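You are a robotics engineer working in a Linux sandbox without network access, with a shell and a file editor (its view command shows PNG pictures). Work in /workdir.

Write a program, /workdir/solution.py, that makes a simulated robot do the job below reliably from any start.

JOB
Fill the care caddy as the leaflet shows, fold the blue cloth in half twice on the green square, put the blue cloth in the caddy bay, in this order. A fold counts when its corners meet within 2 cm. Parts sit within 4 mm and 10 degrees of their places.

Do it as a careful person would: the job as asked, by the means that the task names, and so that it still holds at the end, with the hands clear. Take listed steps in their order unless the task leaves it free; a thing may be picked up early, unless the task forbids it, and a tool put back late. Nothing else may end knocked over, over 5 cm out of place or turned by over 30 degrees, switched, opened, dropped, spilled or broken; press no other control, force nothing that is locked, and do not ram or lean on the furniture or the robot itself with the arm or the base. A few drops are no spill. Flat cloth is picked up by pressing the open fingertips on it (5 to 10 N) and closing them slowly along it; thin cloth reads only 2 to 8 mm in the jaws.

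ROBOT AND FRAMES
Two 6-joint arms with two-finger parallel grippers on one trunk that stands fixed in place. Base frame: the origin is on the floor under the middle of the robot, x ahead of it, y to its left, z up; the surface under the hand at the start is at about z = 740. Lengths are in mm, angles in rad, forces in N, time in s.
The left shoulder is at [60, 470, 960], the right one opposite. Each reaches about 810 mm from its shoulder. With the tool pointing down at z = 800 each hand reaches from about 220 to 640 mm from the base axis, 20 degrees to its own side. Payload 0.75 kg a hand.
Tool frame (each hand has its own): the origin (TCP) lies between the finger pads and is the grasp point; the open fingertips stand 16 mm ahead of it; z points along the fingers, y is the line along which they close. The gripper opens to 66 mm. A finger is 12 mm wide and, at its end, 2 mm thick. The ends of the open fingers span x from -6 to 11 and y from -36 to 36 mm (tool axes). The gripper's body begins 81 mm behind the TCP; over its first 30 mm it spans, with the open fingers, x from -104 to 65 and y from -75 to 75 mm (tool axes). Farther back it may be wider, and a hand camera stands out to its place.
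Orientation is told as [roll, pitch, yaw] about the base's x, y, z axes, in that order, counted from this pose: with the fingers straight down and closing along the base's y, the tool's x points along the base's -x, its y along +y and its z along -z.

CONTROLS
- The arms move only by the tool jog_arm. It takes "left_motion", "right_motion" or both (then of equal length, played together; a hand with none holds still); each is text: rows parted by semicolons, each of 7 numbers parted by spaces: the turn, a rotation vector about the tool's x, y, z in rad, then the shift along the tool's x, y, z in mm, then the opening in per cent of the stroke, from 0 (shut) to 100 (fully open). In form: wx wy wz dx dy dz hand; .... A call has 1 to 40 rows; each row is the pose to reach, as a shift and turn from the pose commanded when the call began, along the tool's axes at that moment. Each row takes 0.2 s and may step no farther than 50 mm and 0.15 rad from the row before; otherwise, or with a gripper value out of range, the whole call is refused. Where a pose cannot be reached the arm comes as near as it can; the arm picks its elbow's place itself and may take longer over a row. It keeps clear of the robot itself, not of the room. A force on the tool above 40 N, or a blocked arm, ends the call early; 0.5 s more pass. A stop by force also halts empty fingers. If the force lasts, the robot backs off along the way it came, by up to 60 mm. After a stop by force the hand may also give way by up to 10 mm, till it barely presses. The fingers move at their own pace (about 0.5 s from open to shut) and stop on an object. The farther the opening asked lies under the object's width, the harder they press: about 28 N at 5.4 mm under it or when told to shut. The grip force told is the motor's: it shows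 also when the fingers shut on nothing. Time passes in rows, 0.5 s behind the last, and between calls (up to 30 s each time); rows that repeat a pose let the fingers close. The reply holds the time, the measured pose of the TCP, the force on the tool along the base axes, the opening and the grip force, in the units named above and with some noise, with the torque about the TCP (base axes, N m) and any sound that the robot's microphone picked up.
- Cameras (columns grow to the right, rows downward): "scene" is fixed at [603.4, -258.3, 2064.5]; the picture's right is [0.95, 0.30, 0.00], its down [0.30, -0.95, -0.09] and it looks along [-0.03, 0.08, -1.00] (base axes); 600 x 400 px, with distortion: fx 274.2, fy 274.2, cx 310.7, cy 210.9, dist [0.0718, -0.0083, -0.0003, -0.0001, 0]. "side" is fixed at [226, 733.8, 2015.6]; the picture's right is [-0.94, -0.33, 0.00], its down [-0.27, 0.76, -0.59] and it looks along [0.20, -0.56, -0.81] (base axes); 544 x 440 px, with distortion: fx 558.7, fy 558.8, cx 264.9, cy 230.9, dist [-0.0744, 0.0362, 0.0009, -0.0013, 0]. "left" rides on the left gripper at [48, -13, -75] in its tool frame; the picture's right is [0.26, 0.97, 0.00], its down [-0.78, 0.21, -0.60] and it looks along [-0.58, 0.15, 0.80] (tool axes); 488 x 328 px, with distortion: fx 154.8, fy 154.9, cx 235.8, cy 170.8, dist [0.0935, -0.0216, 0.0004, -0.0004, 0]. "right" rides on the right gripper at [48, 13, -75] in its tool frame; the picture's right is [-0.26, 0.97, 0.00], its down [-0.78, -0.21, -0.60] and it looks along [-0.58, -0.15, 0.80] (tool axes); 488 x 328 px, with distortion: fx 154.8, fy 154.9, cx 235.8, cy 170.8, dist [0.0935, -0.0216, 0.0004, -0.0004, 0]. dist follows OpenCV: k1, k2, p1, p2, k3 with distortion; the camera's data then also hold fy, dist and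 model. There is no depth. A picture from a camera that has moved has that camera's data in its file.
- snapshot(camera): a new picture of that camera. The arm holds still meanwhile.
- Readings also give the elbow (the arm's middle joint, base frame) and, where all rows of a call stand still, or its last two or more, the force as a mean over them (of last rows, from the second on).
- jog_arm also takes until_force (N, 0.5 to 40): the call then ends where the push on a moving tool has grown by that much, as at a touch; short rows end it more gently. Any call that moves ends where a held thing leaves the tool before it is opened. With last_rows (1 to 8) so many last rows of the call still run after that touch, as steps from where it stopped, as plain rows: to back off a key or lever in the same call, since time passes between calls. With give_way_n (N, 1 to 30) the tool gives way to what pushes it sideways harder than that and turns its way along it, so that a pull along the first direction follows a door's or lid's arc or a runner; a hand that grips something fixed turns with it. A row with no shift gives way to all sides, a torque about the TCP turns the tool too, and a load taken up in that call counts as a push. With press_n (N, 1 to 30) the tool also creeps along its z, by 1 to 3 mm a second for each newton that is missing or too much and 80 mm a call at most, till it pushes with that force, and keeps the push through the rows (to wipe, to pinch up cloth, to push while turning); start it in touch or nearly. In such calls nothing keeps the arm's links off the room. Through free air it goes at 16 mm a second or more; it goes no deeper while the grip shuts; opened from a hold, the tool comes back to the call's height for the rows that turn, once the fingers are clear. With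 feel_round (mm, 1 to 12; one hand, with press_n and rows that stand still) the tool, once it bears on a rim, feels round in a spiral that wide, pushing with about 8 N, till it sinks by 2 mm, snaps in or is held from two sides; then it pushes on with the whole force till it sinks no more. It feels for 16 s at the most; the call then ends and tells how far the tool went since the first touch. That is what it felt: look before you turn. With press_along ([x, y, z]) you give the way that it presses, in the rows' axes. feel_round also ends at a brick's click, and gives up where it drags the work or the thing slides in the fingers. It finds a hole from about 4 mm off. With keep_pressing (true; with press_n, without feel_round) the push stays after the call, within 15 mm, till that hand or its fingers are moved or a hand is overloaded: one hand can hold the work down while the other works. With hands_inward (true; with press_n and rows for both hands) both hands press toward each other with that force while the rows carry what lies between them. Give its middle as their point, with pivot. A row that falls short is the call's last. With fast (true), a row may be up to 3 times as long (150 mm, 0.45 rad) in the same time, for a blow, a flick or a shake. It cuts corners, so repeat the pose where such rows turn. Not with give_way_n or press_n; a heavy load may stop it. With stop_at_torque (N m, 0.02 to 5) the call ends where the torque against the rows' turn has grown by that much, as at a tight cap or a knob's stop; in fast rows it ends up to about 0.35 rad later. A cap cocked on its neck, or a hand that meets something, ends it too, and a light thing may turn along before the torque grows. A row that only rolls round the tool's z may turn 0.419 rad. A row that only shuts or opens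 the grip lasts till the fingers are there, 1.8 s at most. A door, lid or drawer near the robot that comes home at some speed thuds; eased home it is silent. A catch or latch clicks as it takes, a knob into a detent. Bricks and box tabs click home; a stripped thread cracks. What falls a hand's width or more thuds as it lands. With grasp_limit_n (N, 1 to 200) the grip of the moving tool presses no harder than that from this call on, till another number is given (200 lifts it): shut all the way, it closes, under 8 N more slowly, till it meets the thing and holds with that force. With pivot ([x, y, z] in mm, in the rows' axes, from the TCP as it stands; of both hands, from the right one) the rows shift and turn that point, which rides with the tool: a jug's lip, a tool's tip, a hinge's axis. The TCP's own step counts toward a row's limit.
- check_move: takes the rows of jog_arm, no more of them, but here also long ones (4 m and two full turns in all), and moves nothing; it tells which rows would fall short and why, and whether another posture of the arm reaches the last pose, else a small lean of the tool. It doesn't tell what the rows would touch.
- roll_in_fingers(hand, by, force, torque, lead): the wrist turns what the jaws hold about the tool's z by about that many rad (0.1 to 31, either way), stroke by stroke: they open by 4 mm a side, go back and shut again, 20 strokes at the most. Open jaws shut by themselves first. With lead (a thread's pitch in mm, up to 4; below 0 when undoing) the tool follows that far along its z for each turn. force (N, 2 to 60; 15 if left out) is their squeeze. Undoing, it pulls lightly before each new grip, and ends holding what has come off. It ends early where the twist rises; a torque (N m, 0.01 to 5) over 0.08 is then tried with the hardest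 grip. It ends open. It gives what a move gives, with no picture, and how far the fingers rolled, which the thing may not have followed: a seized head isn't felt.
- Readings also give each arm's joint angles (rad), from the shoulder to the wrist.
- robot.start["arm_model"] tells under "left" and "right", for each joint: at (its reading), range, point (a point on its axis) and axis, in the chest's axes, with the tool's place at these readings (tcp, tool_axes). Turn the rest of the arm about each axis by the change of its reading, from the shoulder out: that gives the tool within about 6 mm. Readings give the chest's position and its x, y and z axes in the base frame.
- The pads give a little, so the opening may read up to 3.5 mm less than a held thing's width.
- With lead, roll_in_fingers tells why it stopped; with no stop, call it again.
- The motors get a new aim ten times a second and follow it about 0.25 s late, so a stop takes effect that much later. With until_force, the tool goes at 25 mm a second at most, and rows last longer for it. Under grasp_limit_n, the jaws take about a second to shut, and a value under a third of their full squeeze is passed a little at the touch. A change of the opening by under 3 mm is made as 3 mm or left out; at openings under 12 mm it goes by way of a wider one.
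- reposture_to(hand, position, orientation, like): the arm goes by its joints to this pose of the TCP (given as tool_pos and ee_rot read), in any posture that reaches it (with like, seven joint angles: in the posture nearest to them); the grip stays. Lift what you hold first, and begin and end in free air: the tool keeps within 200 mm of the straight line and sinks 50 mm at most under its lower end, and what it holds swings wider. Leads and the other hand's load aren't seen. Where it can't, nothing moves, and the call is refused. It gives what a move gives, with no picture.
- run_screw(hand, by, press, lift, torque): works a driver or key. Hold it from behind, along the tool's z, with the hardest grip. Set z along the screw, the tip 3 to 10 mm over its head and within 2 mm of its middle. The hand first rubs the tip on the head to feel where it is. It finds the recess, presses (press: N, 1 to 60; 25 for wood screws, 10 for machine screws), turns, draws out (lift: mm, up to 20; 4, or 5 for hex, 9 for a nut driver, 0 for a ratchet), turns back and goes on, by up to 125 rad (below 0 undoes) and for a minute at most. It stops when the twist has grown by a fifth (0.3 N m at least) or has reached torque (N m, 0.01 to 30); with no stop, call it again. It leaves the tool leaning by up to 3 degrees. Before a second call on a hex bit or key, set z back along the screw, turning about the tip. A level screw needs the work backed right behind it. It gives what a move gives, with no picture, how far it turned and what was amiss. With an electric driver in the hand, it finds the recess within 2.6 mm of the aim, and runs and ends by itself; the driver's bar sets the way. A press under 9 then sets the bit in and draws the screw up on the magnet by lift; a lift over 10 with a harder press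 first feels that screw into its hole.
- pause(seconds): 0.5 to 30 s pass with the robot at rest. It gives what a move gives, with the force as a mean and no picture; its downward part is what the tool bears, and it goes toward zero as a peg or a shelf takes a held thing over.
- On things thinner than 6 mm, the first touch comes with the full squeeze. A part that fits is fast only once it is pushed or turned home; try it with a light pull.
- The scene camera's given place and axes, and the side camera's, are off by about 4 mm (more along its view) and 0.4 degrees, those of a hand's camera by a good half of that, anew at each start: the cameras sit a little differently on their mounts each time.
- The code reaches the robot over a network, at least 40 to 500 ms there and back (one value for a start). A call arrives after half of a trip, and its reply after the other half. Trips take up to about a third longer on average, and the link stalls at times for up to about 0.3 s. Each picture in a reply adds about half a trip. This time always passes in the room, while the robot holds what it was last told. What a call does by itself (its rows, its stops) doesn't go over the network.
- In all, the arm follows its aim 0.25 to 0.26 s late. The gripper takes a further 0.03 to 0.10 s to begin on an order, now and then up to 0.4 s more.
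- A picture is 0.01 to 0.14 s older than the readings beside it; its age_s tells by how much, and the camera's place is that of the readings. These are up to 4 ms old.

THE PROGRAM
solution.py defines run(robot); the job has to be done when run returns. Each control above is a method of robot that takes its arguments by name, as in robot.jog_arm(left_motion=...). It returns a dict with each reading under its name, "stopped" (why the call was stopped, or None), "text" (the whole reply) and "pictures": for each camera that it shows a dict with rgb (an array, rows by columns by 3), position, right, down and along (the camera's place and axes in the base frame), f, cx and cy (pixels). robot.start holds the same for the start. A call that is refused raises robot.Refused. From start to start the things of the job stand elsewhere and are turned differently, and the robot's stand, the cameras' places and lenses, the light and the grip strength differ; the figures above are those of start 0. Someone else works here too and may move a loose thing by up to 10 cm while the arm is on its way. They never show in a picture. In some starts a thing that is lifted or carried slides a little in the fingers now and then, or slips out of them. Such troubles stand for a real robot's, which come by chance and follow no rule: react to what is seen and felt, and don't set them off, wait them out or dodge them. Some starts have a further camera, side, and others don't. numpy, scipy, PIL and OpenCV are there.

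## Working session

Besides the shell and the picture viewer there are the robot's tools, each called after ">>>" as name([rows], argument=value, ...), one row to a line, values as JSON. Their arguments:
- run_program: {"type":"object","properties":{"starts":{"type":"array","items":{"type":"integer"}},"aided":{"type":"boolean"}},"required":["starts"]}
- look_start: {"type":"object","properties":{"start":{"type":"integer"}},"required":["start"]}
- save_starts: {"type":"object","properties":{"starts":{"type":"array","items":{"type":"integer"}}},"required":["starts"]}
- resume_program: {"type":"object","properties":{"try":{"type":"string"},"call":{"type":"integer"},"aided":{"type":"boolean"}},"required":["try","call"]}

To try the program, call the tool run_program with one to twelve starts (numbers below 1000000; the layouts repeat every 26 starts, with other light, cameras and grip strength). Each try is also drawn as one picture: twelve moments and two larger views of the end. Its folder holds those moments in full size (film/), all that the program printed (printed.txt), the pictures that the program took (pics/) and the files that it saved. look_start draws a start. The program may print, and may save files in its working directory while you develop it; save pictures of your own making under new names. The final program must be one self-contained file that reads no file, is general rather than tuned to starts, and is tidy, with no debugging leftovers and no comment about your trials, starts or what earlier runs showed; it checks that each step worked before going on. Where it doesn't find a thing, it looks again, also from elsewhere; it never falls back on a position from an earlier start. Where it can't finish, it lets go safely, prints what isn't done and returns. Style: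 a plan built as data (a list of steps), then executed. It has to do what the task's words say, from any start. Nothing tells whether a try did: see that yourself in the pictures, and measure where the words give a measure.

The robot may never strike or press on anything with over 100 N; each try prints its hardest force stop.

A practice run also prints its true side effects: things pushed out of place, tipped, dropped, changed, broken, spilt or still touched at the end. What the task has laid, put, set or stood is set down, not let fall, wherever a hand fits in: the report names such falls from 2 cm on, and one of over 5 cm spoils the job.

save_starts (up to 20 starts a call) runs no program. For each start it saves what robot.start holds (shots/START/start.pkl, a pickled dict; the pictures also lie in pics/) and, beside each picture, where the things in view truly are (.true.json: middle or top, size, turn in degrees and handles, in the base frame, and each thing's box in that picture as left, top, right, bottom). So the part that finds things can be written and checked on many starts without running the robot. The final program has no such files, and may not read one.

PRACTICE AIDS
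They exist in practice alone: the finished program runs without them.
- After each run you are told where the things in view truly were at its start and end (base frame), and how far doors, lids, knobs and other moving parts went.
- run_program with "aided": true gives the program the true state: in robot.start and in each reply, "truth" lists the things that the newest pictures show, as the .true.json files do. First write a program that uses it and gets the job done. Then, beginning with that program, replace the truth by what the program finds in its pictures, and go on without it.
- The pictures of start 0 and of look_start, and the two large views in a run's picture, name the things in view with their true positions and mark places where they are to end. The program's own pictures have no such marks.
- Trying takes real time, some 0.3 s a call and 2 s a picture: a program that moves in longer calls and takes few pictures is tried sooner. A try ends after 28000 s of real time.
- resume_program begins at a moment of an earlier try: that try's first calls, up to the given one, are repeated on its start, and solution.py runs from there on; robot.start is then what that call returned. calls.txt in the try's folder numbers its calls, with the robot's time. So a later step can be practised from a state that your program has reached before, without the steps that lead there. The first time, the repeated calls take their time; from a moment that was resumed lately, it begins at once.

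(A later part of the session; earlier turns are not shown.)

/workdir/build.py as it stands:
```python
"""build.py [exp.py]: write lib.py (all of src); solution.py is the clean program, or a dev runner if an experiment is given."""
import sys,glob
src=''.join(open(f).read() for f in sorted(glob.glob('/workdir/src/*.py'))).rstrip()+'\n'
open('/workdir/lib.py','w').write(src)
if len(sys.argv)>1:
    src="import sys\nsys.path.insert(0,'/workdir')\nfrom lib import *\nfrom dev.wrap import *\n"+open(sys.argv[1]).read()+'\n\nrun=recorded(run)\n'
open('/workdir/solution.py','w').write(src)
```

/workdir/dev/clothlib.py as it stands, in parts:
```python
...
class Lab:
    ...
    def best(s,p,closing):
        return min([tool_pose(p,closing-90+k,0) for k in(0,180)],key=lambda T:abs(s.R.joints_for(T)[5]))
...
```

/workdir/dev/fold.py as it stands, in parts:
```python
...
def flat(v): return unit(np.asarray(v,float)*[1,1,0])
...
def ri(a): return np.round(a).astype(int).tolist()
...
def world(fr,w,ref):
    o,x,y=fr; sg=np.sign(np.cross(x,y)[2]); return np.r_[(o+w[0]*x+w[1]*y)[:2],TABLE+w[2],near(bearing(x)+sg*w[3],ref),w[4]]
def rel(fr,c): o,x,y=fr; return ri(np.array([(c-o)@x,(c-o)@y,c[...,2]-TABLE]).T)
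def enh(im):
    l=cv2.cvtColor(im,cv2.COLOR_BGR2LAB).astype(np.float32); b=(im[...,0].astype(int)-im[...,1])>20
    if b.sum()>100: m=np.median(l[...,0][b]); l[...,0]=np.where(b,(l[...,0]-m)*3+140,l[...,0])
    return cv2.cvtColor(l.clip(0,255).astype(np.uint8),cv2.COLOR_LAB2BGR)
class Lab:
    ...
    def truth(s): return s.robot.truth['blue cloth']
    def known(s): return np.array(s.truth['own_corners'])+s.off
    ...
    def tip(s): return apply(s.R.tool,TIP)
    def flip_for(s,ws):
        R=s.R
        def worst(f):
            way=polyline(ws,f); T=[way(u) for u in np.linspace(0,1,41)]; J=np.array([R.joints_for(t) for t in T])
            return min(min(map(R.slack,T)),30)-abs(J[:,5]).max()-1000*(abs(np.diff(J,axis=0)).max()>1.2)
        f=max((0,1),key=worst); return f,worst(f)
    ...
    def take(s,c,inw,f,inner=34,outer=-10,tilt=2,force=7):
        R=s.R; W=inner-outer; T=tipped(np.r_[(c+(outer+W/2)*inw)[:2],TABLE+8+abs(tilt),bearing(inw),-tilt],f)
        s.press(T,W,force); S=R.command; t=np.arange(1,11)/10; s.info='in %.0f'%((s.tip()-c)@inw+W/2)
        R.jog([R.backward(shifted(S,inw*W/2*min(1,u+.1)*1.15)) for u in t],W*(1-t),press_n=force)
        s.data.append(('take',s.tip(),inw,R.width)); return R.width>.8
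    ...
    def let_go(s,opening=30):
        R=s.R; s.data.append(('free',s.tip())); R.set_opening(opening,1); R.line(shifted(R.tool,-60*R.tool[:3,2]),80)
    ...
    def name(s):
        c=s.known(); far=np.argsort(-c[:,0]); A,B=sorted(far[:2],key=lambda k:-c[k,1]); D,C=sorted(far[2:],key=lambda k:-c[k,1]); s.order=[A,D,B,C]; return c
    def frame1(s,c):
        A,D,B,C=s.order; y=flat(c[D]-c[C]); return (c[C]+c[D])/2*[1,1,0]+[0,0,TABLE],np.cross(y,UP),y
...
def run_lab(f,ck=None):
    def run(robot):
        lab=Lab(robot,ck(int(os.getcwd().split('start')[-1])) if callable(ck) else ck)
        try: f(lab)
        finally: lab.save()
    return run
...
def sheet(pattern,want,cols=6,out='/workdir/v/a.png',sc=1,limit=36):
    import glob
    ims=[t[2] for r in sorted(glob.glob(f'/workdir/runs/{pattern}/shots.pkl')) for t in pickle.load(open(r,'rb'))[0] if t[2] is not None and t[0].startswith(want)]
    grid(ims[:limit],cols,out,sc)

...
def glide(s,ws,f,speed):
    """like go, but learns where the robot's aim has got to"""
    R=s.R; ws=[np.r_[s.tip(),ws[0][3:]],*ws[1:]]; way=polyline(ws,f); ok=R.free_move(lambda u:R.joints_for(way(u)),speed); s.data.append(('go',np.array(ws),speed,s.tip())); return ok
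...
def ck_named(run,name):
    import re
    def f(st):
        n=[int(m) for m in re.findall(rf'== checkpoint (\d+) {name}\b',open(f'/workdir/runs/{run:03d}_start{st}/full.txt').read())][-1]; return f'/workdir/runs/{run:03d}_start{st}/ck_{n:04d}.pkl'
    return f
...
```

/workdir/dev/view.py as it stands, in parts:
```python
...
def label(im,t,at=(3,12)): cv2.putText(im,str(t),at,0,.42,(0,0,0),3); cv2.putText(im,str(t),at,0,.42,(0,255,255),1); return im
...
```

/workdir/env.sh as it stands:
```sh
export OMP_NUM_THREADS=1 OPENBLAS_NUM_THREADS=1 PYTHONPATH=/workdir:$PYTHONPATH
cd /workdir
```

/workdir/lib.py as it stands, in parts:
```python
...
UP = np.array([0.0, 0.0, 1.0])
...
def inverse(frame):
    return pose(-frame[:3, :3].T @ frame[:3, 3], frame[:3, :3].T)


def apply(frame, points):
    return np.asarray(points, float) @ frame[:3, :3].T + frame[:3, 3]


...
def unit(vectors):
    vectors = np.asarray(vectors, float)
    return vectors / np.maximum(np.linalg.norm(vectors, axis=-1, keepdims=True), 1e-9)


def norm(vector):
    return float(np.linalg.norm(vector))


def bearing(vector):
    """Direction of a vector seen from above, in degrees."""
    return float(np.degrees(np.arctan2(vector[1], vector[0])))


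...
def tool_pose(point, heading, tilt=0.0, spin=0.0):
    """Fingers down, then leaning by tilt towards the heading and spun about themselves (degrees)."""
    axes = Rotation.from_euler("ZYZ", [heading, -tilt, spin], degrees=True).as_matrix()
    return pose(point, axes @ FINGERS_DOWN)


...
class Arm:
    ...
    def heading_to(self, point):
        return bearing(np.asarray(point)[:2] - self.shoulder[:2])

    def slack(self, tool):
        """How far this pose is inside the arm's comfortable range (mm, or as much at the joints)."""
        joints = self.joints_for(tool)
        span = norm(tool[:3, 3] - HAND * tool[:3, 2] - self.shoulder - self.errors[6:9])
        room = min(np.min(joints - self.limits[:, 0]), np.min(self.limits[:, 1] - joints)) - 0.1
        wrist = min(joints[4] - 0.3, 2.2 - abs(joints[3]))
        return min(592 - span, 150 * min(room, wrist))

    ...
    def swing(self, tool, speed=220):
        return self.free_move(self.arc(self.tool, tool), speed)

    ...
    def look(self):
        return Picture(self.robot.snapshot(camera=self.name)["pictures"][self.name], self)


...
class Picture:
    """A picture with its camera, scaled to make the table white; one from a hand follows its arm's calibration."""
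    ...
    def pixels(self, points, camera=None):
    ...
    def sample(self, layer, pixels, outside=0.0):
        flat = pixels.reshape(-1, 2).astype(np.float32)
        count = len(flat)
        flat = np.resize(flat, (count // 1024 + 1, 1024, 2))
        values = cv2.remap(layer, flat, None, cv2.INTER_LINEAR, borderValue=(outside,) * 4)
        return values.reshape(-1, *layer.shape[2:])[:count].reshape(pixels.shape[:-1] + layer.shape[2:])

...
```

View /workdir/v/a.png

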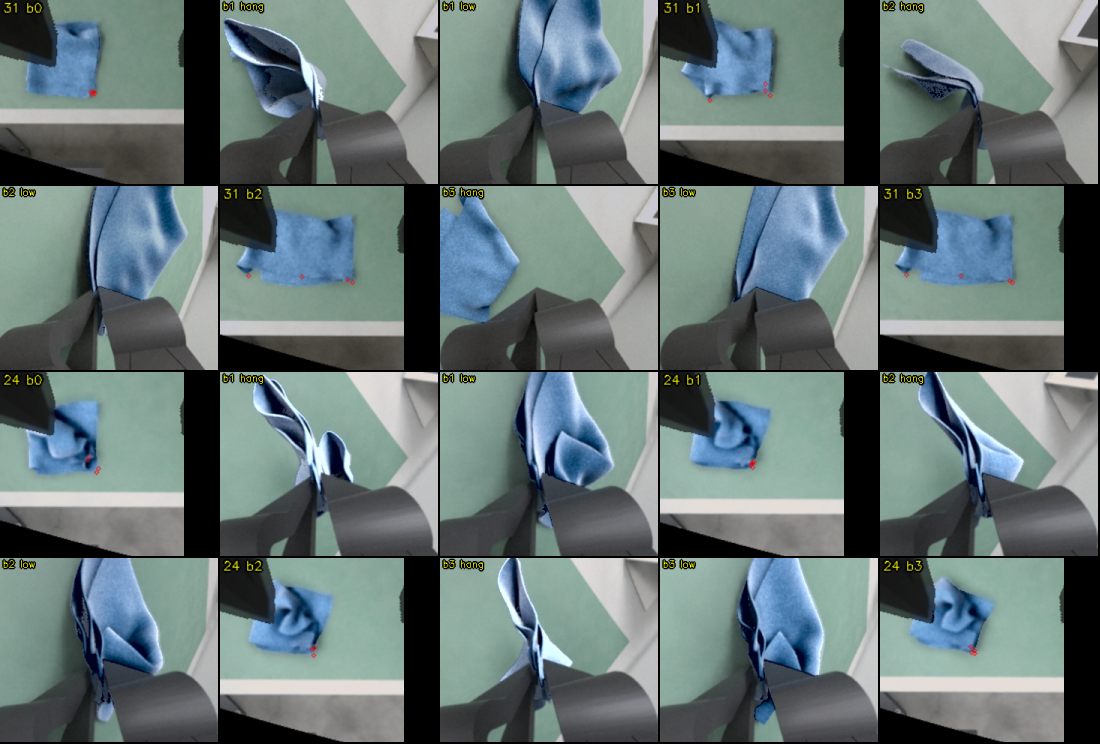

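```bash
cd /workdir && . ./env.sh && ls -t exp | head -n 14 | tr '\n' ' '; echo; grep -l t_edge exp/*; for r in 045_start* 046_start*; do :; done; for d in runs/045_start* runs/046_start*; do echo $d; grep -v '^ \|==' $d/full.txt | cut -c1-140 | head -n 4; done; cat sim/o7.py; python - <<'E'
from dev.fold import *
sheet('048_*','two',7,sc=1)
E
```

```text
bag1.py hang2.py hang1.py fold9.py fold8.py fold7.py fold6.py fold5.py fold4.py fold3.py fold2.py fold1.py fill1.py feel.py 
exp/fold2.py
runs/045_start5
10.770329614269007
calls 19 wall 62 cpu 1
runs/046_start24
54.817880294662984
calls 20 wall 56 cpu 1
from sim.real import *
import os
FIRST=[([[117,-8,117,200,0],[-4,-36,161,200,0],[12,23,202,190,0],[138,-10,87,170,0],[34,75,113,140,0],[9,123,16,130,15]],109),
([[140,5,87,205,0],[20,-25,95,205,-15],[30,40,140,190,0],[40,112,80,135,0],[18,124,18,128,20]],110),
([[114,-6,102,141,-11],[-35,-29,69,198,-13],[21,34,140,228,4],[33,109,74,127,-20],[13,118,24,131,12]],170)]
if not os.path.exists('sim/pool3.pkl'):
    P=[]
    for seed in range(144):
        W,speed=FIRST[seed//48]; shake(seed); c.reset(); grab([2],25); drive(route(1,W[:-1]),speed); drive(route(1,W[-1:]),85); drive(route(1,W[-1:]),85); c.release(.4); g=quality()
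        if g[0]<15 and g[1]<18: P.append((seed,c.state(),g))
    pickle.dump(P,open('sim/pool3.pkl','wb')); print(len(P),[round(p[2][3]) for p in P])
POOL=pickle.load(open('sim/pool3.pkl','rb'))
NAME=sys.argv[1] if len(sys.argv)>1 else 'a'
W0={'a':[[190,70,110],[90,110,130],[10,90,100],[50,50,70]],'b':[[230,30,140],[150,50,190],[50,110,120],[45,45,70]]}[NAME]
def plan(z):
    W=np.array(W0)+[35,30,25]*z[1:13].reshape(-1,3); W[:,2]=W[:,2].clip(25); W=np.r_[W,[[21+4*z[13],21+4*z[14],22]]]
    return np.c_[W,[145,165,195,215,225],[0]*4+[15]],np.clip(110*np.exp(.3*z[0]),70,220)
def frame2():
    k=c.corners()*[1,1,0]; g=c.x.reshape(N,N,3); u=unit((g[0,4]-g[0,0])*[1,1,0]); return (k[0]+k[1])/2,u,np.cross(u,UP)
def place2(fr,w,ref):
    o,u,v=fr; return np.r_[(o+w[0]*u+w[1]*v)[:2],w[2],near(bearing(u)-w[3],ref),w[4]]
IDEAL2=np.c_[140-abs(UV[:,1]),140-abs(UV[:,0])]
def quality2():
    k=c.corners(); o,u,v=frame2(); e=np.linalg.norm((c.x-o)@np.array([u,v]).T-IDEAL2,axis=1); g=c.x.reshape(N,N,3)
    return np.linalg.norm(k[:,None,:2]-k[None,:,:2],axis=2).max(),norm((g[8,0]-g[8,-1])[:2]),e.mean(),np.percentile(e,92)
def run(z,seed,ims=None,W=None):
    s0,st,_=POOL[seed%len(POOL)]; shake(s0); r=np.random.default_rng(seed); c.restore(st); W,speed=plan(z) if W is None else W; W=np.array(W,float); W[:,:3]+=r.normal(0,2,(len(W),3))
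    ims is not None and ims.append(top()); k=c.corners()*[1,1,0]; fr=frame2(); inw=unit(fr[2]-fr[1])
    if not grab_at((k[2]+k[3])/2+inw*r.uniform(27,33),inw): return 14
    ws=[c.at]
    for w in W[:-1]: ws.append(place2(fr,w,ws[-1][3]))
    drive(ws,speed); ims is not None and ims.append(side(az=20)); drive([c.at,place2(frame2(),W[-1],c.at[3])],85); c.release(.5); g=quality2(); ims is not None and ims.append(top('%.0f %.0f %.0f %.0f'%g))
    return np.sqrt(g[0]+.4*g[1]+g[2]+.4*g[3]+.05*norm(frame2()[0]-fr[0]))
def f(z,it): return np.mean([run(z,it*3+k) for k in range(3)])**2+.03*z@z
def report(z,best):
    pickle.dump(z,open(f'sim/o7{NAME}.pkl','wb')); ims=[]; W,v=plan(z); print(W[:,:3].round().astype(int).tolist(),round(v)); out=[]
    for seed in range(16): run(z,seed,ims if seed<6 else None); out.append('%.0f/%.0f/%.0f'%tuple(np.array(quality2())[[0,1,3]]))
    print(*out,flush=True); grid(ims,6,f'v/o7{NAME}.png',.8)
if __name__=='__main__' and len(sys.argv)>2: cma(f,np.zeros(15),1,int(sys.argv[2]),lam=16,show=15,report=report,seeded=True,pool=False)
```

View /workdir/v/a.png

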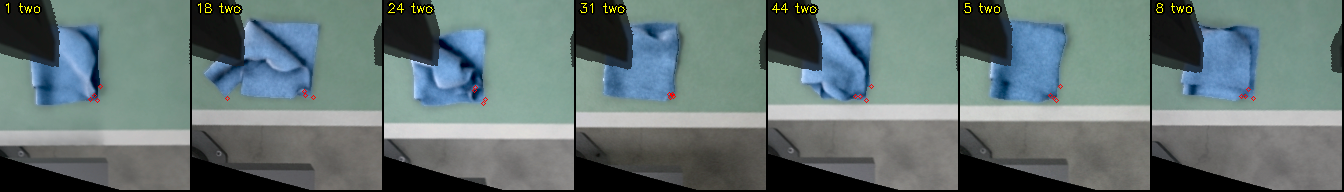

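```bash
cd /workdir && . ./env.sh && cat exp/fold2.py; for d in runs/054_start*; do echo $d $(grep -v '^ ' $d/full.txt | grep -v '^calls' | sed -e 's/== checkpoint/ck/' -e 's/^c\([AB]\).*\(\[\[.*\]\] [0-9.]*\)$/\1\2/' -e 's/^one in [0-9]* [0-9.]* //' | tr -d ' ' | tr '\n' ' '); done; python - <<'E'
from dev.fold import *
sheet('054_*','one',10,out='/workdir/v/b.png');sheet('054_*','end',10,out='/workdir/v/c.png')
cv2.imwrite('v/a.png',cv2.resize(np.vstack([cv2.imread('v/b.png'),cv2.imread('v/c.png')]),None,fx=.75,fy=.75,interpolation=cv2.INTER_AREA))
E
```

```text
from dev.fold import *
import glob
def main(s):
    VERBOSE[0]=True
    if variant(45)==0: s.second([[210,60,90,145,0],[130,110,100,165,0],[50,100,80,195,0],[35,50,60,215,0],[24,24,22,225,15]],steps=True)
    else: s.second([[225,45,80,180,0],[140,55,125,180,0],[55,55,90,180,0],[35,48,60,180,0],[28,45,22,180,15]],t_edge=45,inner=34,outer=-12,steps=True)
    s.ck('two'); print(s.spread())
run=run_lab(main,lambda st:sorted(glob.glob(f'/workdir/runs/044_start{st}/ck_*'))[1])
runs/054_start18 calibratedon17pictures;86%oftheleftcamera'sedgesfit,72%oftherightcamera'sedgesfit ck48flat [[15,-9],[-9,-2]]36.0 ck63one A[[15,-9],[-9,-3]]32.0 ck76r A[[14,-12],[-8,-3]]31.0 ck91r A[[15,-13],[-8,-4]]30.0 ck106r
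runs/054_start27 calibratedon17pictures;89%oftheleftcamera'sedgesfit,84%oftherightcamera'sedgesfit ck57flat [[5,-11],[0,-7]]22.0 ck71one A[[6,-14],[-1,-7]]21.0 ck84r A[[6,-12],[-1,-6]]22.0 ck97r A[[6,-10],[-1,-6]]23.0 ck110r
runs/054_start31 calibratedon17pictures;87%oftheleftcamera'sedgesfit,70%oftherightcamera'sedgesfit ck49flat [[14,-3],[1,1]]18.0 ck62one A[[12,-9],[1,1]]18.0 ck75r A[[24,-18],[1,0]]18.0 ck88r A[[23,-29],[1,0]]18.0 ck101r
runs/054_start34 calibratedon17pictures;79%oftheleftcamera'sedgesfit,78%oftherightcamera'sedgesfit ck49flat [[18,-5],[6,3]]17.0 ck64one A[[18,-8],[7,2]]16.0 ck77r A[[16,-11],[6,0]]16.0 ck90r A[[29,-21],[6,-1]]16.0 ck105r
runs/054_start44 calibratedon17pictures;87%oftheleftcamera'sedgesfit,73%oftherightcamera'sedgesfit ck48flat [[22,-1],[-21,8]]37.0 ck63one B[[13,-12],[3,-3]]37.0 ck77r A[[12,-13],[2,-4]]35.0 ck90r A[[20,-14],[2,-4]]35.0 ck105r
runs/054_start5 calibratedon17pictures;89%oftheleftcamera'sedgesfit,68%oftherightcamera'sedgesfit ck58flat [[5,-2],[-34,5]]33.0 ck73one B[[-6,-19],[-2,-9]]32.0 ck86r A[[12,-10],[-7,-4]]34.0 ck100r A[[7,-10],[-10,-1]]33.0 ck116r
runs/054_start50 calibratedon17pictures;82%oftheleftcamera'sedgesfit,78%oftherightcamera'sedgesfit ck48flat [[19,-7],[-22,3]]41.0 ck60one B[[14,-14],[-1,-2]]41.0 ck75r B[[13,-15],[-5,-7]]41.0 ck91r B[[11,-18],[-10,-14]]40.0 ck106r
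runs/054_start7 calibratedon17pictures;88%oftheleftcamera'sedgesfit,78%oftherightcamera'sedgesfit ck59flat [[-3,-1],[-23,2]]18.0 ck71one B[[-13,-13],[-2,-5]]19.0 ck86r A[[7,-13],[-7,1]]20.0 ck101r A[[8,-7],[-12,8]]20.0 ck116r
runs/054_start83 calibratedon17pictures;83%oftheleftcamera'sedgesfit,76%oftherightcamera'sedgesfit ck49flat [[32,-7],[2,2]]39.0 ck62one A[[34,-15],[2,1]]36.0 ck76r A[[37,-11],[2,1]]29.0 ck89r A[[35,-11],[2,2]]28.0 ck104r
runs/054_start85 calibratedon17pictures;81%oftheleftcamera'sedgesfit,77%oftherightcamera'sedgesfit ck58flat [[13,-14],[22,-9]]21.0 ck71one B[[9,-18],[-25,-27]]26.0 ck83r B[[8,-19],[-11,-8]]21.0 ck97r A[[-3,-24],[-13,-8]]22.0 ck111r
```

View /workdir/v/a.png

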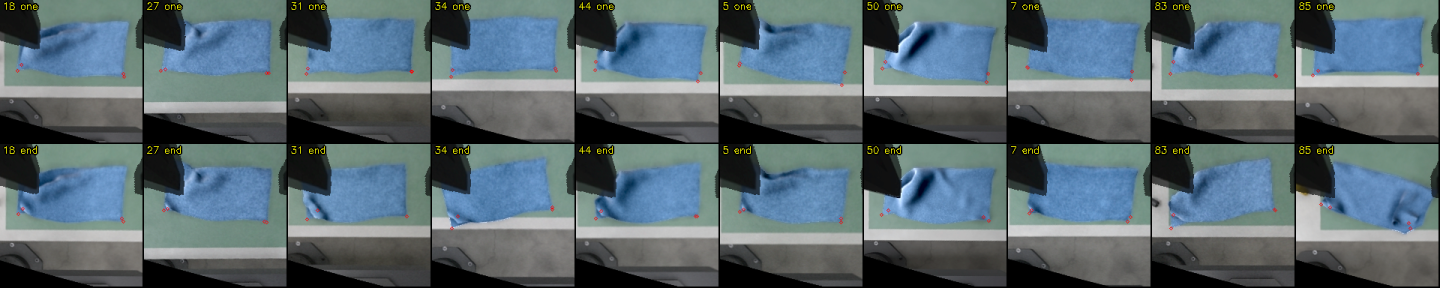

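```bash
cd /workdir && . ./env.sh && grep -n "def \|^class " src/30_picture.py src/40_calibration.py src/55_bench.py src/10_geometry.py dev/view.py dev/wrap.py | cut -c1-150 && sed -n '/^def best_view/,/^def [a-z]*[^w](/p' src/40_calibration.py | head -n 50; sed -n '/def view/,/def survey/p' src/55_bench.py
```

```text
src/30_picture.py:3:def camera_pose(data):
src/30_picture.py:8:def white_of(rgb):
src/30_picture.py:19:class Picture:
src/30_picture.py:22:    def __init__(self, data, arm=None):
src/30_picture.py:36:    def update(self):
src/30_picture.py:42:    def eye(self):
src/30_picture.py:45:    def pixels(self, points, camera=None):
src/30_picture.py:56:    def rays(self, pixels):
src/30_picture.py:61:    def on_plane(self, pixels, z):
src/30_picture.py:65:    def sample(self, layer, pixels, outside=0.0):
src/30_picture.py:72:    def shows(self, pixels):
src/30_picture.py:75:    def find_edges(self, edges, reach):
src/30_picture.py:97:class Edges:
src/30_picture.py:105:    def of(points, tangents, normals, colour):
src/30_picture.py:111:    def join(parts):
src/30_picture.py:114:    def moved(self, frame):
src/30_picture.py:118:    def only(self, chosen):
src/30_picture.py:123:class EdgeHits:
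src/30_picture.py:129:    def misses(self, pixels):
src/30_picture.py:140:def signal_of(rgb, colour):
src/30_picture.py:144:def rim(centre, radius, colour, count=24):
src/30_picture.py:149:def rectangle(half_x, half_y, colour, spacing):
src/30_picture.py:159:def descend(misses, values, tolerance, rounds=2):
src/30_picture.py:172:def fit(edges_of, guess, pictures, spread, reaches, axes=np.eye(3)):
src/30_picture.py:177:    def frame_at(values):
src/30_picture.py:181:    def misses(values):
src/40_calibration.py:13:def caddy_edges(eye, holes=HOLES):
src/40_calibration.py:28:def leaflet_block(caddy):
src/40_calibration.py:34:def table_grid(x_range, y_range, step, z):
src/40_calibration.py:39:def find_caddy(picture):
src/40_calibration.py:67:def find_square(pictures):
src/40_calibration.py:87:def find_mount(arm, pictures):
src/40_calibration.py:104:class Calibration:
src/40_calibration.py:107:    def __init__(self, arms, caddy, square):
src/40_calibration.py:112:    def unpack(self, values):
src/40_calibration.py:118:    def add(self, picture):
src/40_calibration.py:128:    def refine(self, reaches=(30, 20, 14, 10, 7, 5, 3.5, 2.5, 1.5)):
src/40_calibration.py:147:    def balance(self):
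src/40_calibration.py:158:    def solve(self, terms, tolerance, rounds=3):
src/40_calibration.py:159:        def misses(values):
src/40_calibration.py:177:def views(arm, target, blocks, spins, gazes, heights):
src/40_calibration.py:190:def unlike_views(arm, target, count, blocks):
src/40_calibration.py:200:def best_view(arm, target, blocks, height=TRAVEL + 30, sight=(0.2, 0, -1), gazes=(15,)):
src/40_calibration.py:207:def park(arm):
src/40_calibration.py:214:def rise(arm, height=TRAVEL):
src/40_calibration.py:219:def calibrate(robot, left, right):
src/55_bench.py:7:class Bench:
src/55_bench.py:10:    def __init__(self, robot):
src/55_bench.py:16:    def calibrate(self):
src/55_bench.py:21:    def use(self, arm):
src/55_bench.py:27:    def goal(self, part):
src/55_bench.py:34:    def sight_caddy(self, picture):
src/55_bench.py:46:    def loose(self):
src/55_bench.py:49:    def fixtures(self):
src/55_bench.py:52:    def blocks(self, *without):
src/55_bench.py:56:    def grid(self):
src/55_bench.py:61:    def view(self, arm, target, **options):
src/55_bench.py:72:    def find(self, part, pictures):
src/55_bench.py:80:    def survey(self, wanted):
src/55_bench.py:100:    def orient(self, part, pictures):
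src/10_geometry.py:3:def turn(vector):
src/10_geometry.py:7:def turn_vector(matrix):
src/10_geometry.py:11:def pose(point=(0, 0, 0), axes=None):
src/10_geometry.py:19:def flat_pose(x, y, yaw, z=TABLE):
src/10_geometry.py:23:def inverse(frame):
src/10_geometry.py:27:def apply(frame, points):
src/10_geometry.py:31:def shifted(frame, shift):
src/10_geometry.py:35:def at_height(frame, height):
src/10_geometry.py:39:def carried(tool, before, after, point=(0, 0, 0)):
src/10_geometry.py:46:def blend(first, second, share):
src/10_geometry.py:51:def unit(vectors):
src/10_geometry.py:56:def norm(vector):
src/10_geometry.py:60:def bearing(vector):
src/10_geometry.py:65:def level(degrees):
src/10_geometry.py:70:def circle(count):
src/10_geometry.py:78:def tool_pose(point, heading, tilt=0.0, spin=0.0):
dev/view.py:2:def bgr(p,gain=200,gam=.8): return (p.rgb[...,::-1].clip(0,9)**gam*gain).clip(0,255).astype(np.uint8).copy()
dev/view.py:3:def grid(ims,cols,out='/workdir/v/a.png',sc=1):
dev/view.py:9:def label(im,t,at=(3,12)): cv2.putText(im,str(t),at,0,.42,(0,0,0),3); cv2.putText(im,str(t),at,0,.42,(0,255,255),1); return im
dev/view.py:10:def top(p,xr,yr,res=1.5,z=TABLE,gain=200):
dev/view.py:15:def top_px(P,xr,yr,res=1.5): return (int(round((yr[1]-P[1])/res)),int(round((xr[1]-P[0])/res)))
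dev/view.py:16:def overlay(p,part,F,half=40,sc=3,edges=True):
dev/view.py:22:def from_truth(cal,truth,p): return apply(cal.caddy@inverse(flat_pose(*truth['care caddy']['centre'][:2],0,DECK)),p)
dev/wrap.py:4:class Rec:
dev/wrap.py:5:    def __init__(s,robot): s._r=robot; s.start=robot.start; s.Refused=robot.Refused; s.log=[]; s.base=0; s.truth={t['name']:t for t in r
dev/wrap.py:6:    def __reduce__(s): return (dict,())
dev/wrap.py:7:    def __getattr__(s,n):
dev/wrap.py:9:        def call(**kw):
dev/wrap.py:16:    def checkpoint(s,state,name=''):
dev/wrap.py:20:    def restore(s,path):
dev/wrap.py:22:class Tee:
dev/wrap.py:24:    def __init__(s,out): s.out=out; s.f=open('full.txt','w'); s.buf=''
dev/wrap.py:25:    def write(s,t):
dev/wrap.py:30:    def flush(s): s.out.flush()
dev/wrap.py:32:def recorded(f):
dev/wrap.py:33:    def g(robot):
def best_view(arm, target, blocks, height=TRAVEL + 30, sight=(0.2, 0, -1), gazes=(15,)):
    """The view of the target that comes nearest to the wanted line of sight, if there is any."""
    options = [(np.degrees(np.arccos(min(has @ unit(sight), 1))) + 8 * abs(joints[3]) + 5 * abs(joints[5]), tool)
               for tool, joints, has in views(arm, target, blocks, range(-90, 91, 30), gazes, (height,))]
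    return min(options, key=lambda option: option[0])[1] if options else None


def park(arm):
    def view(self, arm, target, **options):
        """A picture of the target, if this arm can get one."""
        tool = best_view(arm, target, self.fixtures(), **options)
        if tool is None:
            return []
        self.use(arm)
        rise(arm)
        arm.opening = STROKE
        arm.swing(tool)
        return [arm.look()]

    def find(self, part, pictures):
        """The part's pose on the table, if these pictures show it where nothing else is."""
        others = [block for other in self.parts.values() if other is not part and other.home for block in other.blocks()]
        for score, frame in search(part, pictures, self.grid()):
            if score > LEAST_SCORE.get(part.name, 0.5) and clearance(part.middle(frame), self.fixtures() + others) > 0:
                return frame
        return None

    def survey(self, wanted):
```

```bash
cd /workdir && . ./env.sh && sed -n '177,220p' src/40_calibration.py; sed -n '19,72p' src/30_picture.py; sed -n '78,90p' src/10_geometry.py; cat dev/view.py | head -n 16
```

```text
def views(arm, target, blocks, spins, gazes, heights):
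    """Poses from which the hand's camera looks down on the target, gaze degrees beside the tool's axis."""
    for swing, tilt, spin, gaze, height in itertools.product((-25, 0, 25), (-20, -5, 10, 25, 40), spins, gazes, heights):
        tool = tool_pose((0, 0, 0), arm.heading_to(target) + swing, tilt, spin)
        sight = tool[:3, :3] @ turn([0, -np.radians(gaze), 0])[:, 2]
        eye = apply(tool, arm.mount[:3, 3])
        tool = shifted(tool, target - (target[2] - height - eye[2]) / min(sight[2], -0.01) * sight - eye)
        joints = arm.joints_for(tool)
        if (sight[2] < -0.6 and tool[0, 3] > 290 and arm.slack(tool) > 5 and abs(joints[3]) < 1.25
                and clearance(apply(tool, np.vstack([HAND_POINTS, [0, 0, FINGERTIP]])), blocks) > 45):
            yield tool, joints, sight


def unlike_views(arm, target, count, blocks):
    """Some views of the target from postures as unlike as can be."""
    options = [(joints * [4, 2, 2, 2, 1.5, 1], tool) for tool, joints, _ in
               views(arm, target, blocks, range(-120, 121, 30), (5, 28), (TRAVEL, TRAVEL + 70))]
    chosen = sorted(options, key=lambda option: abs(option[0][3]) + abs(option[0][5]))[:1]
    while 0 < len(chosen) < min(count, len(options)):
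        chosen.append(max(options, key=lambda option: min(norm(option[0] - c[0]) for c in chosen)))
    return [tool for _, tool in sorted(chosen, key=lambda option: option[0][5])]


def best_view(arm, target, blocks, height=TRAVEL + 30, sight=(0.2, 0, -1), gazes=(15,)):
    """The view of the target that comes nearest to the wanted line of sight, if there is any."""
    options = [(np.degrees(np.arccos(min(has @ unit(sight), 1))) + 8 * abs(joints[3]) + 5 * abs(joints[5]), tool)
               for tool, joints, has in views(arm, target, blocks, range(-90, 91, 30), gazes, (height,))]
    return min(options, key=lambda option: option[0])[1] if options else None


def park(arm):
    """Lift the hand and take it aside, out of the other's way."""
    rise(arm)
    heading = 0 if arm.name == "left" else -25
    arm.swing(tool_pose(arm.shoulder + 290 * level(heading) + [0, 0, 40], heading))


def rise(arm, height=TRAVEL):
    if arm.tool[2, 3] < height - 15:
        arm.lift(height)


def calibrate(robot, left, right):
    """Look at the caddy and the square from many sides until the arms' errors are known."""
class Picture:
    """A picture with its camera, scaled to make the table white; one from a hand follows its arm's calibration."""

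    def __init__(self, data, arm=None):
        self.focal = np.array([data["f"], data.get("fy", data["f"])], float)
        self.centre = np.array([data["cx"], data["cy"]], float) - 0.5
        self.dist = np.array(data.get("dist", np.zeros(5)), float)
        self.camera = camera_pose(data)
        self.arm = arm
        self.raw = data["rgb"]
        self.size = self.raw.shape[:2]
        if arm:
            self.reading, self.joints, self.width = self.camera @ inverse(arm.told_mount), arm.joints, arm.width
            self.update()
        else:
            self.hidden, self.rgb = np.zeros(self.size, np.uint8), self.raw / white_of(self.raw)

    def update(self):
        self.tool = self.arm.corrected(self.reading, self.joints)
        self.camera = self.tool @ self.arm.true_mount()
        self.hidden, self.rgb = finger_mask(self), self.raw / self.arm.white

    @property
    def eye(self):
        return self.camera[:3, 3]

    def pixels(self, points, camera=None):
        local = apply(inverse(self.camera if camera is None else camera), points)
        depth = np.maximum(local[..., 2], 0.05 * np.hypot(local[..., 0], local[..., 1]) + 1e-6)
        x, y = local[..., 0] / depth, local[..., 1] / depth
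        k1, k2, p1, p2, k3 = self.dist
        r2 = np.minimum(x * x + y * y, 3.6)
        gain = 1 + r2 * (k1 + r2 * (k2 + r2 * k3))
        bent = np.stack([x * gain + 2 * p1 * x * y + p2 * (r2 + 2 * x * x),
                         y * gain + p1 * (r2 + 2 * y * y) + 2 * p2 * x * y], -1)
        return bent * self.focal + self.centre

    def rays(self, pixels):
        flat = (np.asarray(pixels, float).reshape(-1, 2) - self.centre) / self.focal
        flat = cv2.undistortPointsIter(flat[:, None], np.eye(3), self.dist, None, None, (3, 30, 1e-9))[:, 0]
        return unit(np.c_[flat, np.ones(len(flat))] @ self.camera[:3, :3].T)

    def on_plane(self, pixels, z):
        rays = self.rays(pixels)
        return self.eye + rays * (z - self.eye[2]) / np.minimum(rays[:, 2:], -1e-3)

    def sample(self, layer, pixels, outside=0.0):
        flat = pixels.reshape(-1, 2).astype(np.float32)
        count = len(flat)
        flat = np.resize(flat, (count // 1024 + 1, 1024, 2))
        values = cv2.remap(layer, flat, None, cv2.INTER_LINEAR, borderValue=(outside,) * 4)
        return values.reshape(-1, *layer.shape[2:])[:count].reshape(pixels.shape[:-1] + layer.shape[2:])

    def shows(self, pixels):
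def tool_pose(point, heading, tilt=0.0, spin=0.0):
    """Fingers down, then leaning by tilt towards the heading and spun about themselves (degrees)."""
    axes = Rotation.from_euler("ZYZ", [heading, -tilt, spin], degrees=True).as_matrix()
    return pose(point, axes @ FINGERS_DOWN)


from lib import *
def bgr(p,gain=200,gam=.8): return (p.rgb[...,::-1].clip(0,9)**gam*gain).clip(0,255).astype(np.uint8).copy()
def grid(ims,cols,out='/workdir/v/a.png',sc=1):
    ims=[cv2.resize(i,None,fx=sc,fy=sc,interpolation=cv2.INTER_AREA if sc<1 else cv2.INTER_CUBIC) for i in ims]
    H=max(i.shape[0] for i in ims);W=max(i.shape[1] for i in ims)
    ims=[cv2.copyMakeBorder(i,0,H-i.shape[0]+2,0,W-i.shape[1]+2,0) for i in ims]
    while len(ims)%cols: ims.append(ims[0]*0)
    cv2.imwrite(out,np.vstack([np.hstack(ims[i:i+cols]) for i in range(0,len(ims),cols)]))
def label(im,t,at=(3,12)): cv2.putText(im,str(t),at,0,.42,(0,0,0),3); cv2.putText(im,str(t),at,0,.42,(0,255,255),1); return im
def top(p,xr,yr,res=1.5,z=TABLE,gain=200):
    """view from above: x up, y to the left"""
    x,y=np.meshgrid(np.arange(xr[1],xr[0],-res),np.arange(yr[1],yr[0],-res),indexing='ij')
    uv=p.pixels(np.stack([x,y,x*0+z],-1)); im=p.sample(p.rgb,uv)*(0.3+0.7*p.shows(uv))[...,None]
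    return (im[...,::-1].clip(0,9)**.8*gain).clip(0,255).astype(np.uint8).copy()
def top_px(P,xr,yr,res=1.5): return (int(round((yr[1]-P[1])/res)),int(round((xr[1]-P[0])/res)))
def overlay(p,part,F,half=40,sc=3,edges=True):
```

```bash
cd /workdir && . ./env.sh && cat >> dev/fold.py <<'E'
def watch(s,target):
    L=s.b.left; best=None
    for x,y,z,tilt,spin,sw in itertools.product((260,320),(-90,-50,0),(980,1030),(10,25,40),range(-180,180,20),(-20,0)):
        T=tool_pose((x,y,z),L.heading_to(target)+sw,tilt,spin); cam=T@L.mount; v=apply(inverse(cam),target); v/=norm(v)
        cost=norm(target-cam[:3,3])+600*abs(v[0])+600*abs(v[1]+.15)+1000*(v[2]<0)
        if (best is None or cost<best[0]) and L.slack(T)>5: best=cost,T
    L.swing(best[1])
def seen_from(p,target,half=230,size=(300,220)):
    z=unit(target-p.eye); x=unit(np.cross(z,UP)); y=np.cross(z,x); u,v=np.meshgrid(np.arange(size[0])-size[0]/2,np.arange(size[1])-size[1]/2)
    uv=p.pixels(target+(u[...,None]*x+v[...,None]*y)*2*half/size[0]); return enh((p.sample(p.rgb,uv)[...,::-1].clip(0,9)**.8*200).clip(0,255).astype(np.uint8))
def both(s,tag,left=True,scene=True):
    at=s.centre-[40,0,0]
    if scene:
        p=Picture(s.robot.snapshot(camera='scene')['pictures']['scene']); c=s.known(); im=enh(top(p,(at[0]-190,at[0]+210),(at[1]-210,at[1]+210),1.9))
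        s.shots.append(('S'+tag,p,label(im,tag),c,s.truth['top_z'])); s.data.append(('see',c))
    if left:
        p=s.b.left.look(); c=s.known(); s.shots.append(('L'+tag,p,label(seen_from(p,at+[0,20,40]),tag),c,s.truth['top_z'])); s.data.append(('see',c))
    return c
M1=np.c_[[[137,-31,50],[-30,-28,84],[-8,38,122],[-4,120,24],[133,21,169],[43,108,67],[13,124,17]],[205,195,170,140,150,140,130],[0]*6+[15]].astype(float)
def stroke(s,W,f,speed=151):
    fr=s.frame1(s.known()); ws=[s.at]
    for w in W: ws.append(world(fr,w,ws[-1][3]))
    ok=glide(s,ws,f,speed); s.at=ws[-1]; return ok
def state1(s):
    A,D,B,C=s.order; c=s.known(); fr=s.frame1(c); out=np.array(rel(fr,np.array(s.truth['corners'])+s.off)); E=out[np.argmax(out[:,0]+out[:,1])]; F=out[np.argmax(out[:,0]-out[:,1])]
    return 'tip %s A %s B %s E %s F %s bottom %s %.0f w%.0f'%(rel(fr,s.tip()),rel(fr,c[A]),rel(fr,c[B]),E.tolist(),F.tolist(),ri(fr[0]-s.o0)[:2],bearing(fr[1]),norm(c[D]-c[C]))
def take_A(s,W):
    c=s.name(); A,D,B,C=s.order; inw=flat(c[C]-c[A]); fr=s.frame1(c); s.o0=fr[0]; ws=[np.r_[c[A]+34*inw,bearing(inw),-2]]
    for w in W: ws.append(world(fr,w,ws[-1][3]))
    f,sl=s.flip_for(ws); ok=s.take(c[A],inw,f); s.at=ws[0]; return f
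E
cat > exp/hand1.py <<'E'
from dev.fold import *
def main(s):
    watch(s,s.centre); f=take_A(s,M1)
    W=[M1[0],(M1[0]+M1[1])/2,*M1[1:5],[190,35,95,160,0],M1[4],M1[5],M1[6]]
    for k,w in enumerate(W): stroke(s,[w],f); both(s,str(k),scene=False); print(k,state1(s))
run=run_lab(main,ck_named(54,'flat'))
E
python build.py exp/hand1.py
```

```text
(no output)
```

>>> resume_program(try="054_start5", call=58, aided=true)

```text
start 5: the program ran to its end; ended at 200 s after 25 calls; force stops 0; side effects: wiper is still touched; picture: runs/064_start5/film.png
truly, at the start (base frame, mm): grease tub middle [310.0, 216.0, 764.0], turned 100.0 degrees; oil bottle middle [394.0, -87.0, 785.0], turned 147.0 degrees; red nozzle brush middle [308.0, -87.0, 793.0], turned -75.0 degrees; yellow nozzle brush middle [391.0, -194.0, 793.0], turned -64.0 degrees; purple nozzle brush middle [361.0, 33.0, 793.0], turned -57.0 degrees; grease tub lid middle [294.0, 75.0, 746.0], turned 90.0 degrees; oil bottle cap middle [338.0, -228.0, 749.0], turned 133.0 degrees; blue cloth middle [576.0, -182.0, 741.0], its own corners [[425.0, -46.0, 751.0], [438.0, -324.0, 741.0], [720.0, -314.0, 741.0], [704.0, -33.0, 743.0]], 100% lying open; green square top [577.0, -565.0, 740.0], turned 90.0 degrees; caddy bay top [512.0, 50.0, 744.0], turned 90.0 degrees; care caddy middle [512.0, 105.0, 750.0], turned -90.0 degrees
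truly, at the end (base frame, mm): grease tub middle [310.0, 216.0, 764.0], turned 100.0 degrees; oil bottle middle [394.0, -87.0, 785.0], turned 147.0 degrees; red nozzle brush middle [308.0, -87.0, 793.0], turned -75.0 degrees; yellow nozzle brush middle [391.0, -194.0, 793.0], turned -64.0 degrees; purple nozzle brush middle [361.0, 33.0, 793.0], turned -57.0 degrees; grease tub lid middle [294.0, 75.0, 746.0], turned 90.0 degrees; oil bottle cap middle [338.0, -228.0, 749.0], turned 133.0 degrees; blue cloth middle [377.0, -448.0, 748.0], its own corners [[321.0, -303.0, 741.0], [312.0, -585.0, 741.0], [296.0, -526.0, 741.0], [357.0, -313.0, 772.0]], 44% lying open; green square top [577.0, -565.0, 740.0], turned 90.0 degrees; caddy bay top [512.0, 50.0, 744.0], turned 90.0 degrees; care caddy middle [512.0, 105.0, 750.0], turned -90.0 degrees
truly, parts that move: white spares box right front ear turns from 90 (shut) to 0 (open) degrees: -0 at the start, -0 to -0 on the way, -0 at the end
0 tip [136, -28, 51] A [132, -19, 64] B [283, -141, 1] E [269, -37, 5] F [283, -141, 1] bottom [9, 8] -1 w281
1 tip [54, -30, 69] A [51, -21, 83] B [260, -157, 3] E [52, 135, 3] F [260, -157, 3] bottom [10, 8] -2 w281
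2 tip [-29, -28, 86] A [-31, -18, 101] B [114, -222, 1] E [34, 137, 3] F [114, -222, 1] bottom [10, 8] -2 w281
3 tip [-7, 37, 122] A [-4, 47, 137] B [-5, -180, 1] E [63, 130, 15] F [132, -148, 15] bottom [10, 8] -2 w281
4 tip [2, 106, 25] A [10, 117, 40] B [-30, -150, 1] E [64, 130, 13] F [124, -144, 1] bottom [3, 22] -3 w280
5 tip [130, 20, 168] A [137, 30, 182] B [-22, -122, 32] E [139, 31, 166] F [124, -145, 2] bottom [4, 23] -3 w281
6 tip [182, 40, 94] A [187, 51, 108] B [-9, -70, 19] E [198, 50, 77] F [122, -141, 6] bottom [10, 23] -5 w282
7 tip [135, 21, 167] A [142, 31, 181] B [-20, -89, 18] E [143, 32, 165] F [123, -140, 5] bottom [10, 23] -5 w282
8 tip [45, 108, 67] A [53, 118, 81] B [-16, -81, 18] E [132, 50, 15] F [123, -141, 5] bottom [9, 23] -5 w282
9 tip [28, 121, 18] A [36, 132, 32] B [-18, -83, 1] E [110, 82, 7] F [122, -145, 9] bottom [2, 24] -2 w282
calls 25 wall 86 cpu 1
```

```bash
cd /workdir && . ./env.sh && python -c "
from dev.fold import *
sheet('064_*','L',5)"
```

```text
(no output)
```

View /workdir/v/a.png

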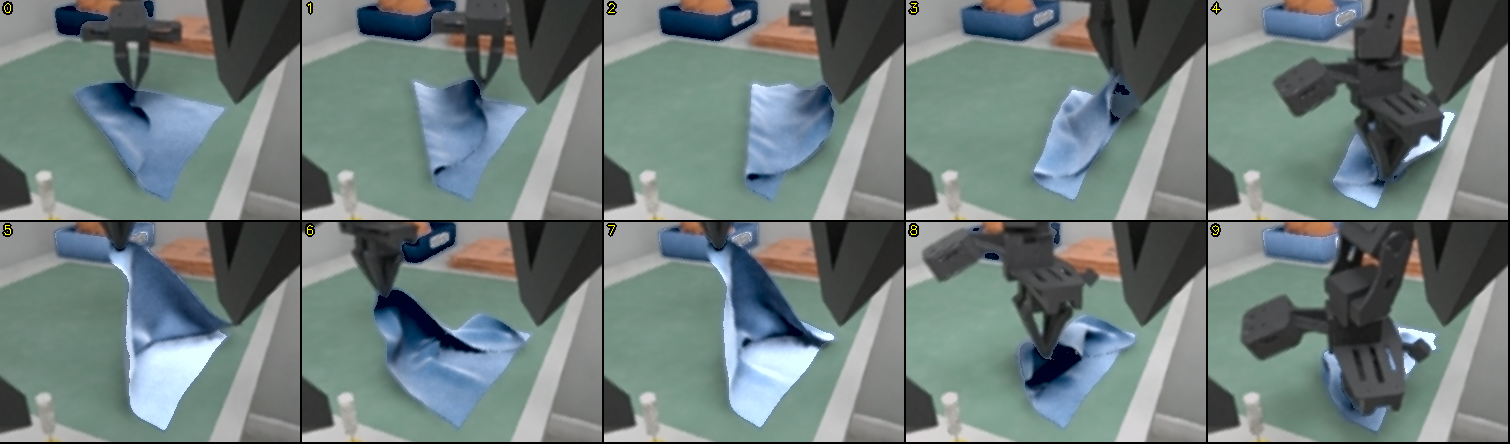

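```bash
cd /workdir && . ./env.sh && cat sim/fold.py | head -n 8; cat sim/cma.py; cat > exp/hand2.py <<'E'
from dev.fold import *
def main(s):
    watch(s,s.centre)
    if s.start==7:
        W=[[190,60,50,215,0],[120,-10,45,215,0],[40,-90,30,215,0],[100,-30,120,215,0],[60,60,170,190,0],[-10,-10,120,190,0],[0,60,110,160,0],[60,70,130,150,0],[10,125,60,140,0],[13,124,17,130,15]]; f=take_A(s,W)
    else:
        W=np.array([[190,60,50,215,0],[120,-10,45,215,0],[40,-90,30,215,0],*M1[1:]]); W[:,1]*=-1; W[:,3]=360-W[:,3]; W[-1,4]=0
        c=s.name(); A,D,B,C=s.order; inw=flat(c[D]-c[B]); fr=s.frame1(c); s.o0=fr[0]; ws=[np.r_[c[B]+34*inw,bearing(inw),-2]]
        for w in W: ws.append(world(fr,w,ws[-1][3]))
        f,sl=s.flip_for(ws); print('slack',sl); s.take(c[B],inw,f); s.at=ws[0]
    for k,w in enumerate(W): stroke(s,[w],f); both(s,str(k),scene=False); print(' ',k,state1(s))
    s.let_go(); both(s,'end',scene=False); print(state1(s),s.truth['top_z'])
run=run_lab(main,ck_named(54,'flat'))
E
python build.py exp/hand2.py
```

```text
"""cloth centred on the origin; the edge y=+140 is folded towards -y"""
import sys; sys.path.insert(0,'/workdir')
from sim.cloth import *
from sim.cma import cma
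from lib import turn,pose,FINGERS_DOWN
from dev.view import grid,label
c=Cloth(); MIR=IDX[:,::-1].ravel()
def orient(yaw,roll,side=0):
import numpy as np,multiprocessing as mp,time
def cma(f,x0,sigma,iters,lam=16,seed=0,show=5,pool=True,report=None,seeded=False):
    """seeded: f(x,seed) with one seed for a whole generation"""
    rng=np.random.default_rng(seed); n=len(x0); m=np.array(x0,float); mu=lam//2; w=np.log(mu+.5)-np.log(np.arange(1,mu+1)); w/=w.sum(); me=1/(w@w)
    cc=(4+me/n)/(n+4+2*me/n); cs=(me+2)/(n+me+5); c1=2/((n+1.3)**2+me); cm=min(1-c1,2*(me-2+1/me)/((n+2)**2+me)); ds=1+cs+2*max(0,np.sqrt((me-1)/(n+1))-1)
    C=np.eye(n); pc=np.zeros(n); ps=np.zeros(n); chi=np.sqrt(n)*(1-1/(4*n)); P=mp.Pool(2) if pool else None; t=time.time(); hist=[]; ms=[]
    for it in range(iters):
        e,B=np.linalg.eigh(C); D=np.sqrt(e.clip(1e-12)); Z=rng.standard_normal((lam,n)); Z[lam//2:]=-Z[:lam//2] if seeded else Z[lam//2:]; Y=Z*D@B.T; X=m+sigma*Y
        args=[(x,it+1000*seed) if seeded else (x,) for x in X]
        F=np.array(P.starmap(f,args,1) if P else [f(*a) for a in args]); o=np.argsort(F)[:mu]; y=w@Y[o]; m=m+sigma*y; hist.append(np.median(F)); ms.append(m)
        ps=(1-cs)*ps+np.sqrt(cs*(2-cs)*me)*B@(w@Z[o]); pc=(1-cc)*pc+np.sqrt(cc*(2-cc)*me)*y
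        C=(1-c1-cm)*C+c1*np.outer(pc,pc)+cm*(Y[o].T*w)@Y[o]; sigma*=np.exp(cs/ds*(np.linalg.norm(ps)/chi-1))
        if seeded: sigma=max(sigma,.3)
        if show and(it%show==show-1): print(f'it {it+1} best {F.min():.1f} median {np.mean(hist[-show:]):.1f} sigma {sigma:.2f} t {time.time()-t:.0f}',flush=True); report and report(np.mean(ms[-8:],0) if seeded else m,X[o[0]])
    if P: P.close()
    return m
```

>>> resume_program(try="054_start7", call=59, aided=true)

```text
start 7: the program ran to its end; ended at 196 s after 28 calls; force stops 0; side effects: none; picture: runs/065_start7/film.png
truly, at the start (base frame, mm): grease tub middle [356.0, 228.0, 764.0], turned 39.0 degrees; oil bottle middle [407.0, 60.0, 785.0], turned 23.0 degrees; red nozzle brush middle [392.0, -102.0, 793.0], turned -92.0 degrees; yellow nozzle brush middle [427.0, -226.0, 793.0], turned -94.0 degrees; purple nozzle brush middle [388.0, -36.0, 793.0], turned -79.0 degrees; grease tub lid middle [385.0, 130.0, 746.0], turned -162.0 degrees; oil bottle cap middle [409.0, -152.0, 749.0], turned 113.0 degrees; blue cloth middle [618.0, -195.0, 741.0], its own corners [[468.0, -53.0, 741.0], [476.0, -334.0, 741.0], [759.0, -332.0, 741.0], [752.0, -51.0, 743.0]], 100% lying open; green square top [627.0, -565.0, 740.0], turned 90.0 degrees; caddy bay top [562.0, 50.0, 744.0], turned 90.0 degrees; care caddy middle [562.0, 105.0, 750.0], turned -90.0 degrees
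truly, at the end (base frame, mm): grease tub middle [356.0, 228.0, 764.0], turned 39.0 degrees; oil bottle middle [407.0, 60.0, 785.0], turned 23.0 degrees; red nozzle brush middle [392.0, -102.0, 793.0], turned -92.0 degrees; yellow nozzle brush middle [427.0, -226.0, 793.0], turned -94.0 degrees; purple nozzle brush middle [388.0, -36.0, 793.0], turned -79.0 degrees; grease tub lid middle [385.0, 130.0, 746.0], turned -162.0 degrees; oil bottle cap middle [409.0, -152.0, 749.0], turned 113.0 degrees; blue cloth middle [404.0, -447.0, 753.0], its own corners [[341.0, -307.0, 741.0], [356.0, -588.0, 741.0], [369.0, -536.0, 743.0], [354.0, -316.0, 743.0]], 38% lying open; green square top [627.0, -565.0, 740.0], turned 90.0 degrees; caddy bay top [562.0, 50.0, 744.0], turned 90.0 degrees; care caddy middle [562.0, 105.0, 750.0], turned -90.0 degrees
tip [10, 132, 75] A [13, 131, 3] B [16, -89, 3] E [34, 135, 6] F [105, -142, 4] bottom [-2, 17] 3 w281 792.0
calls 28 wall 81 cpu 1
```

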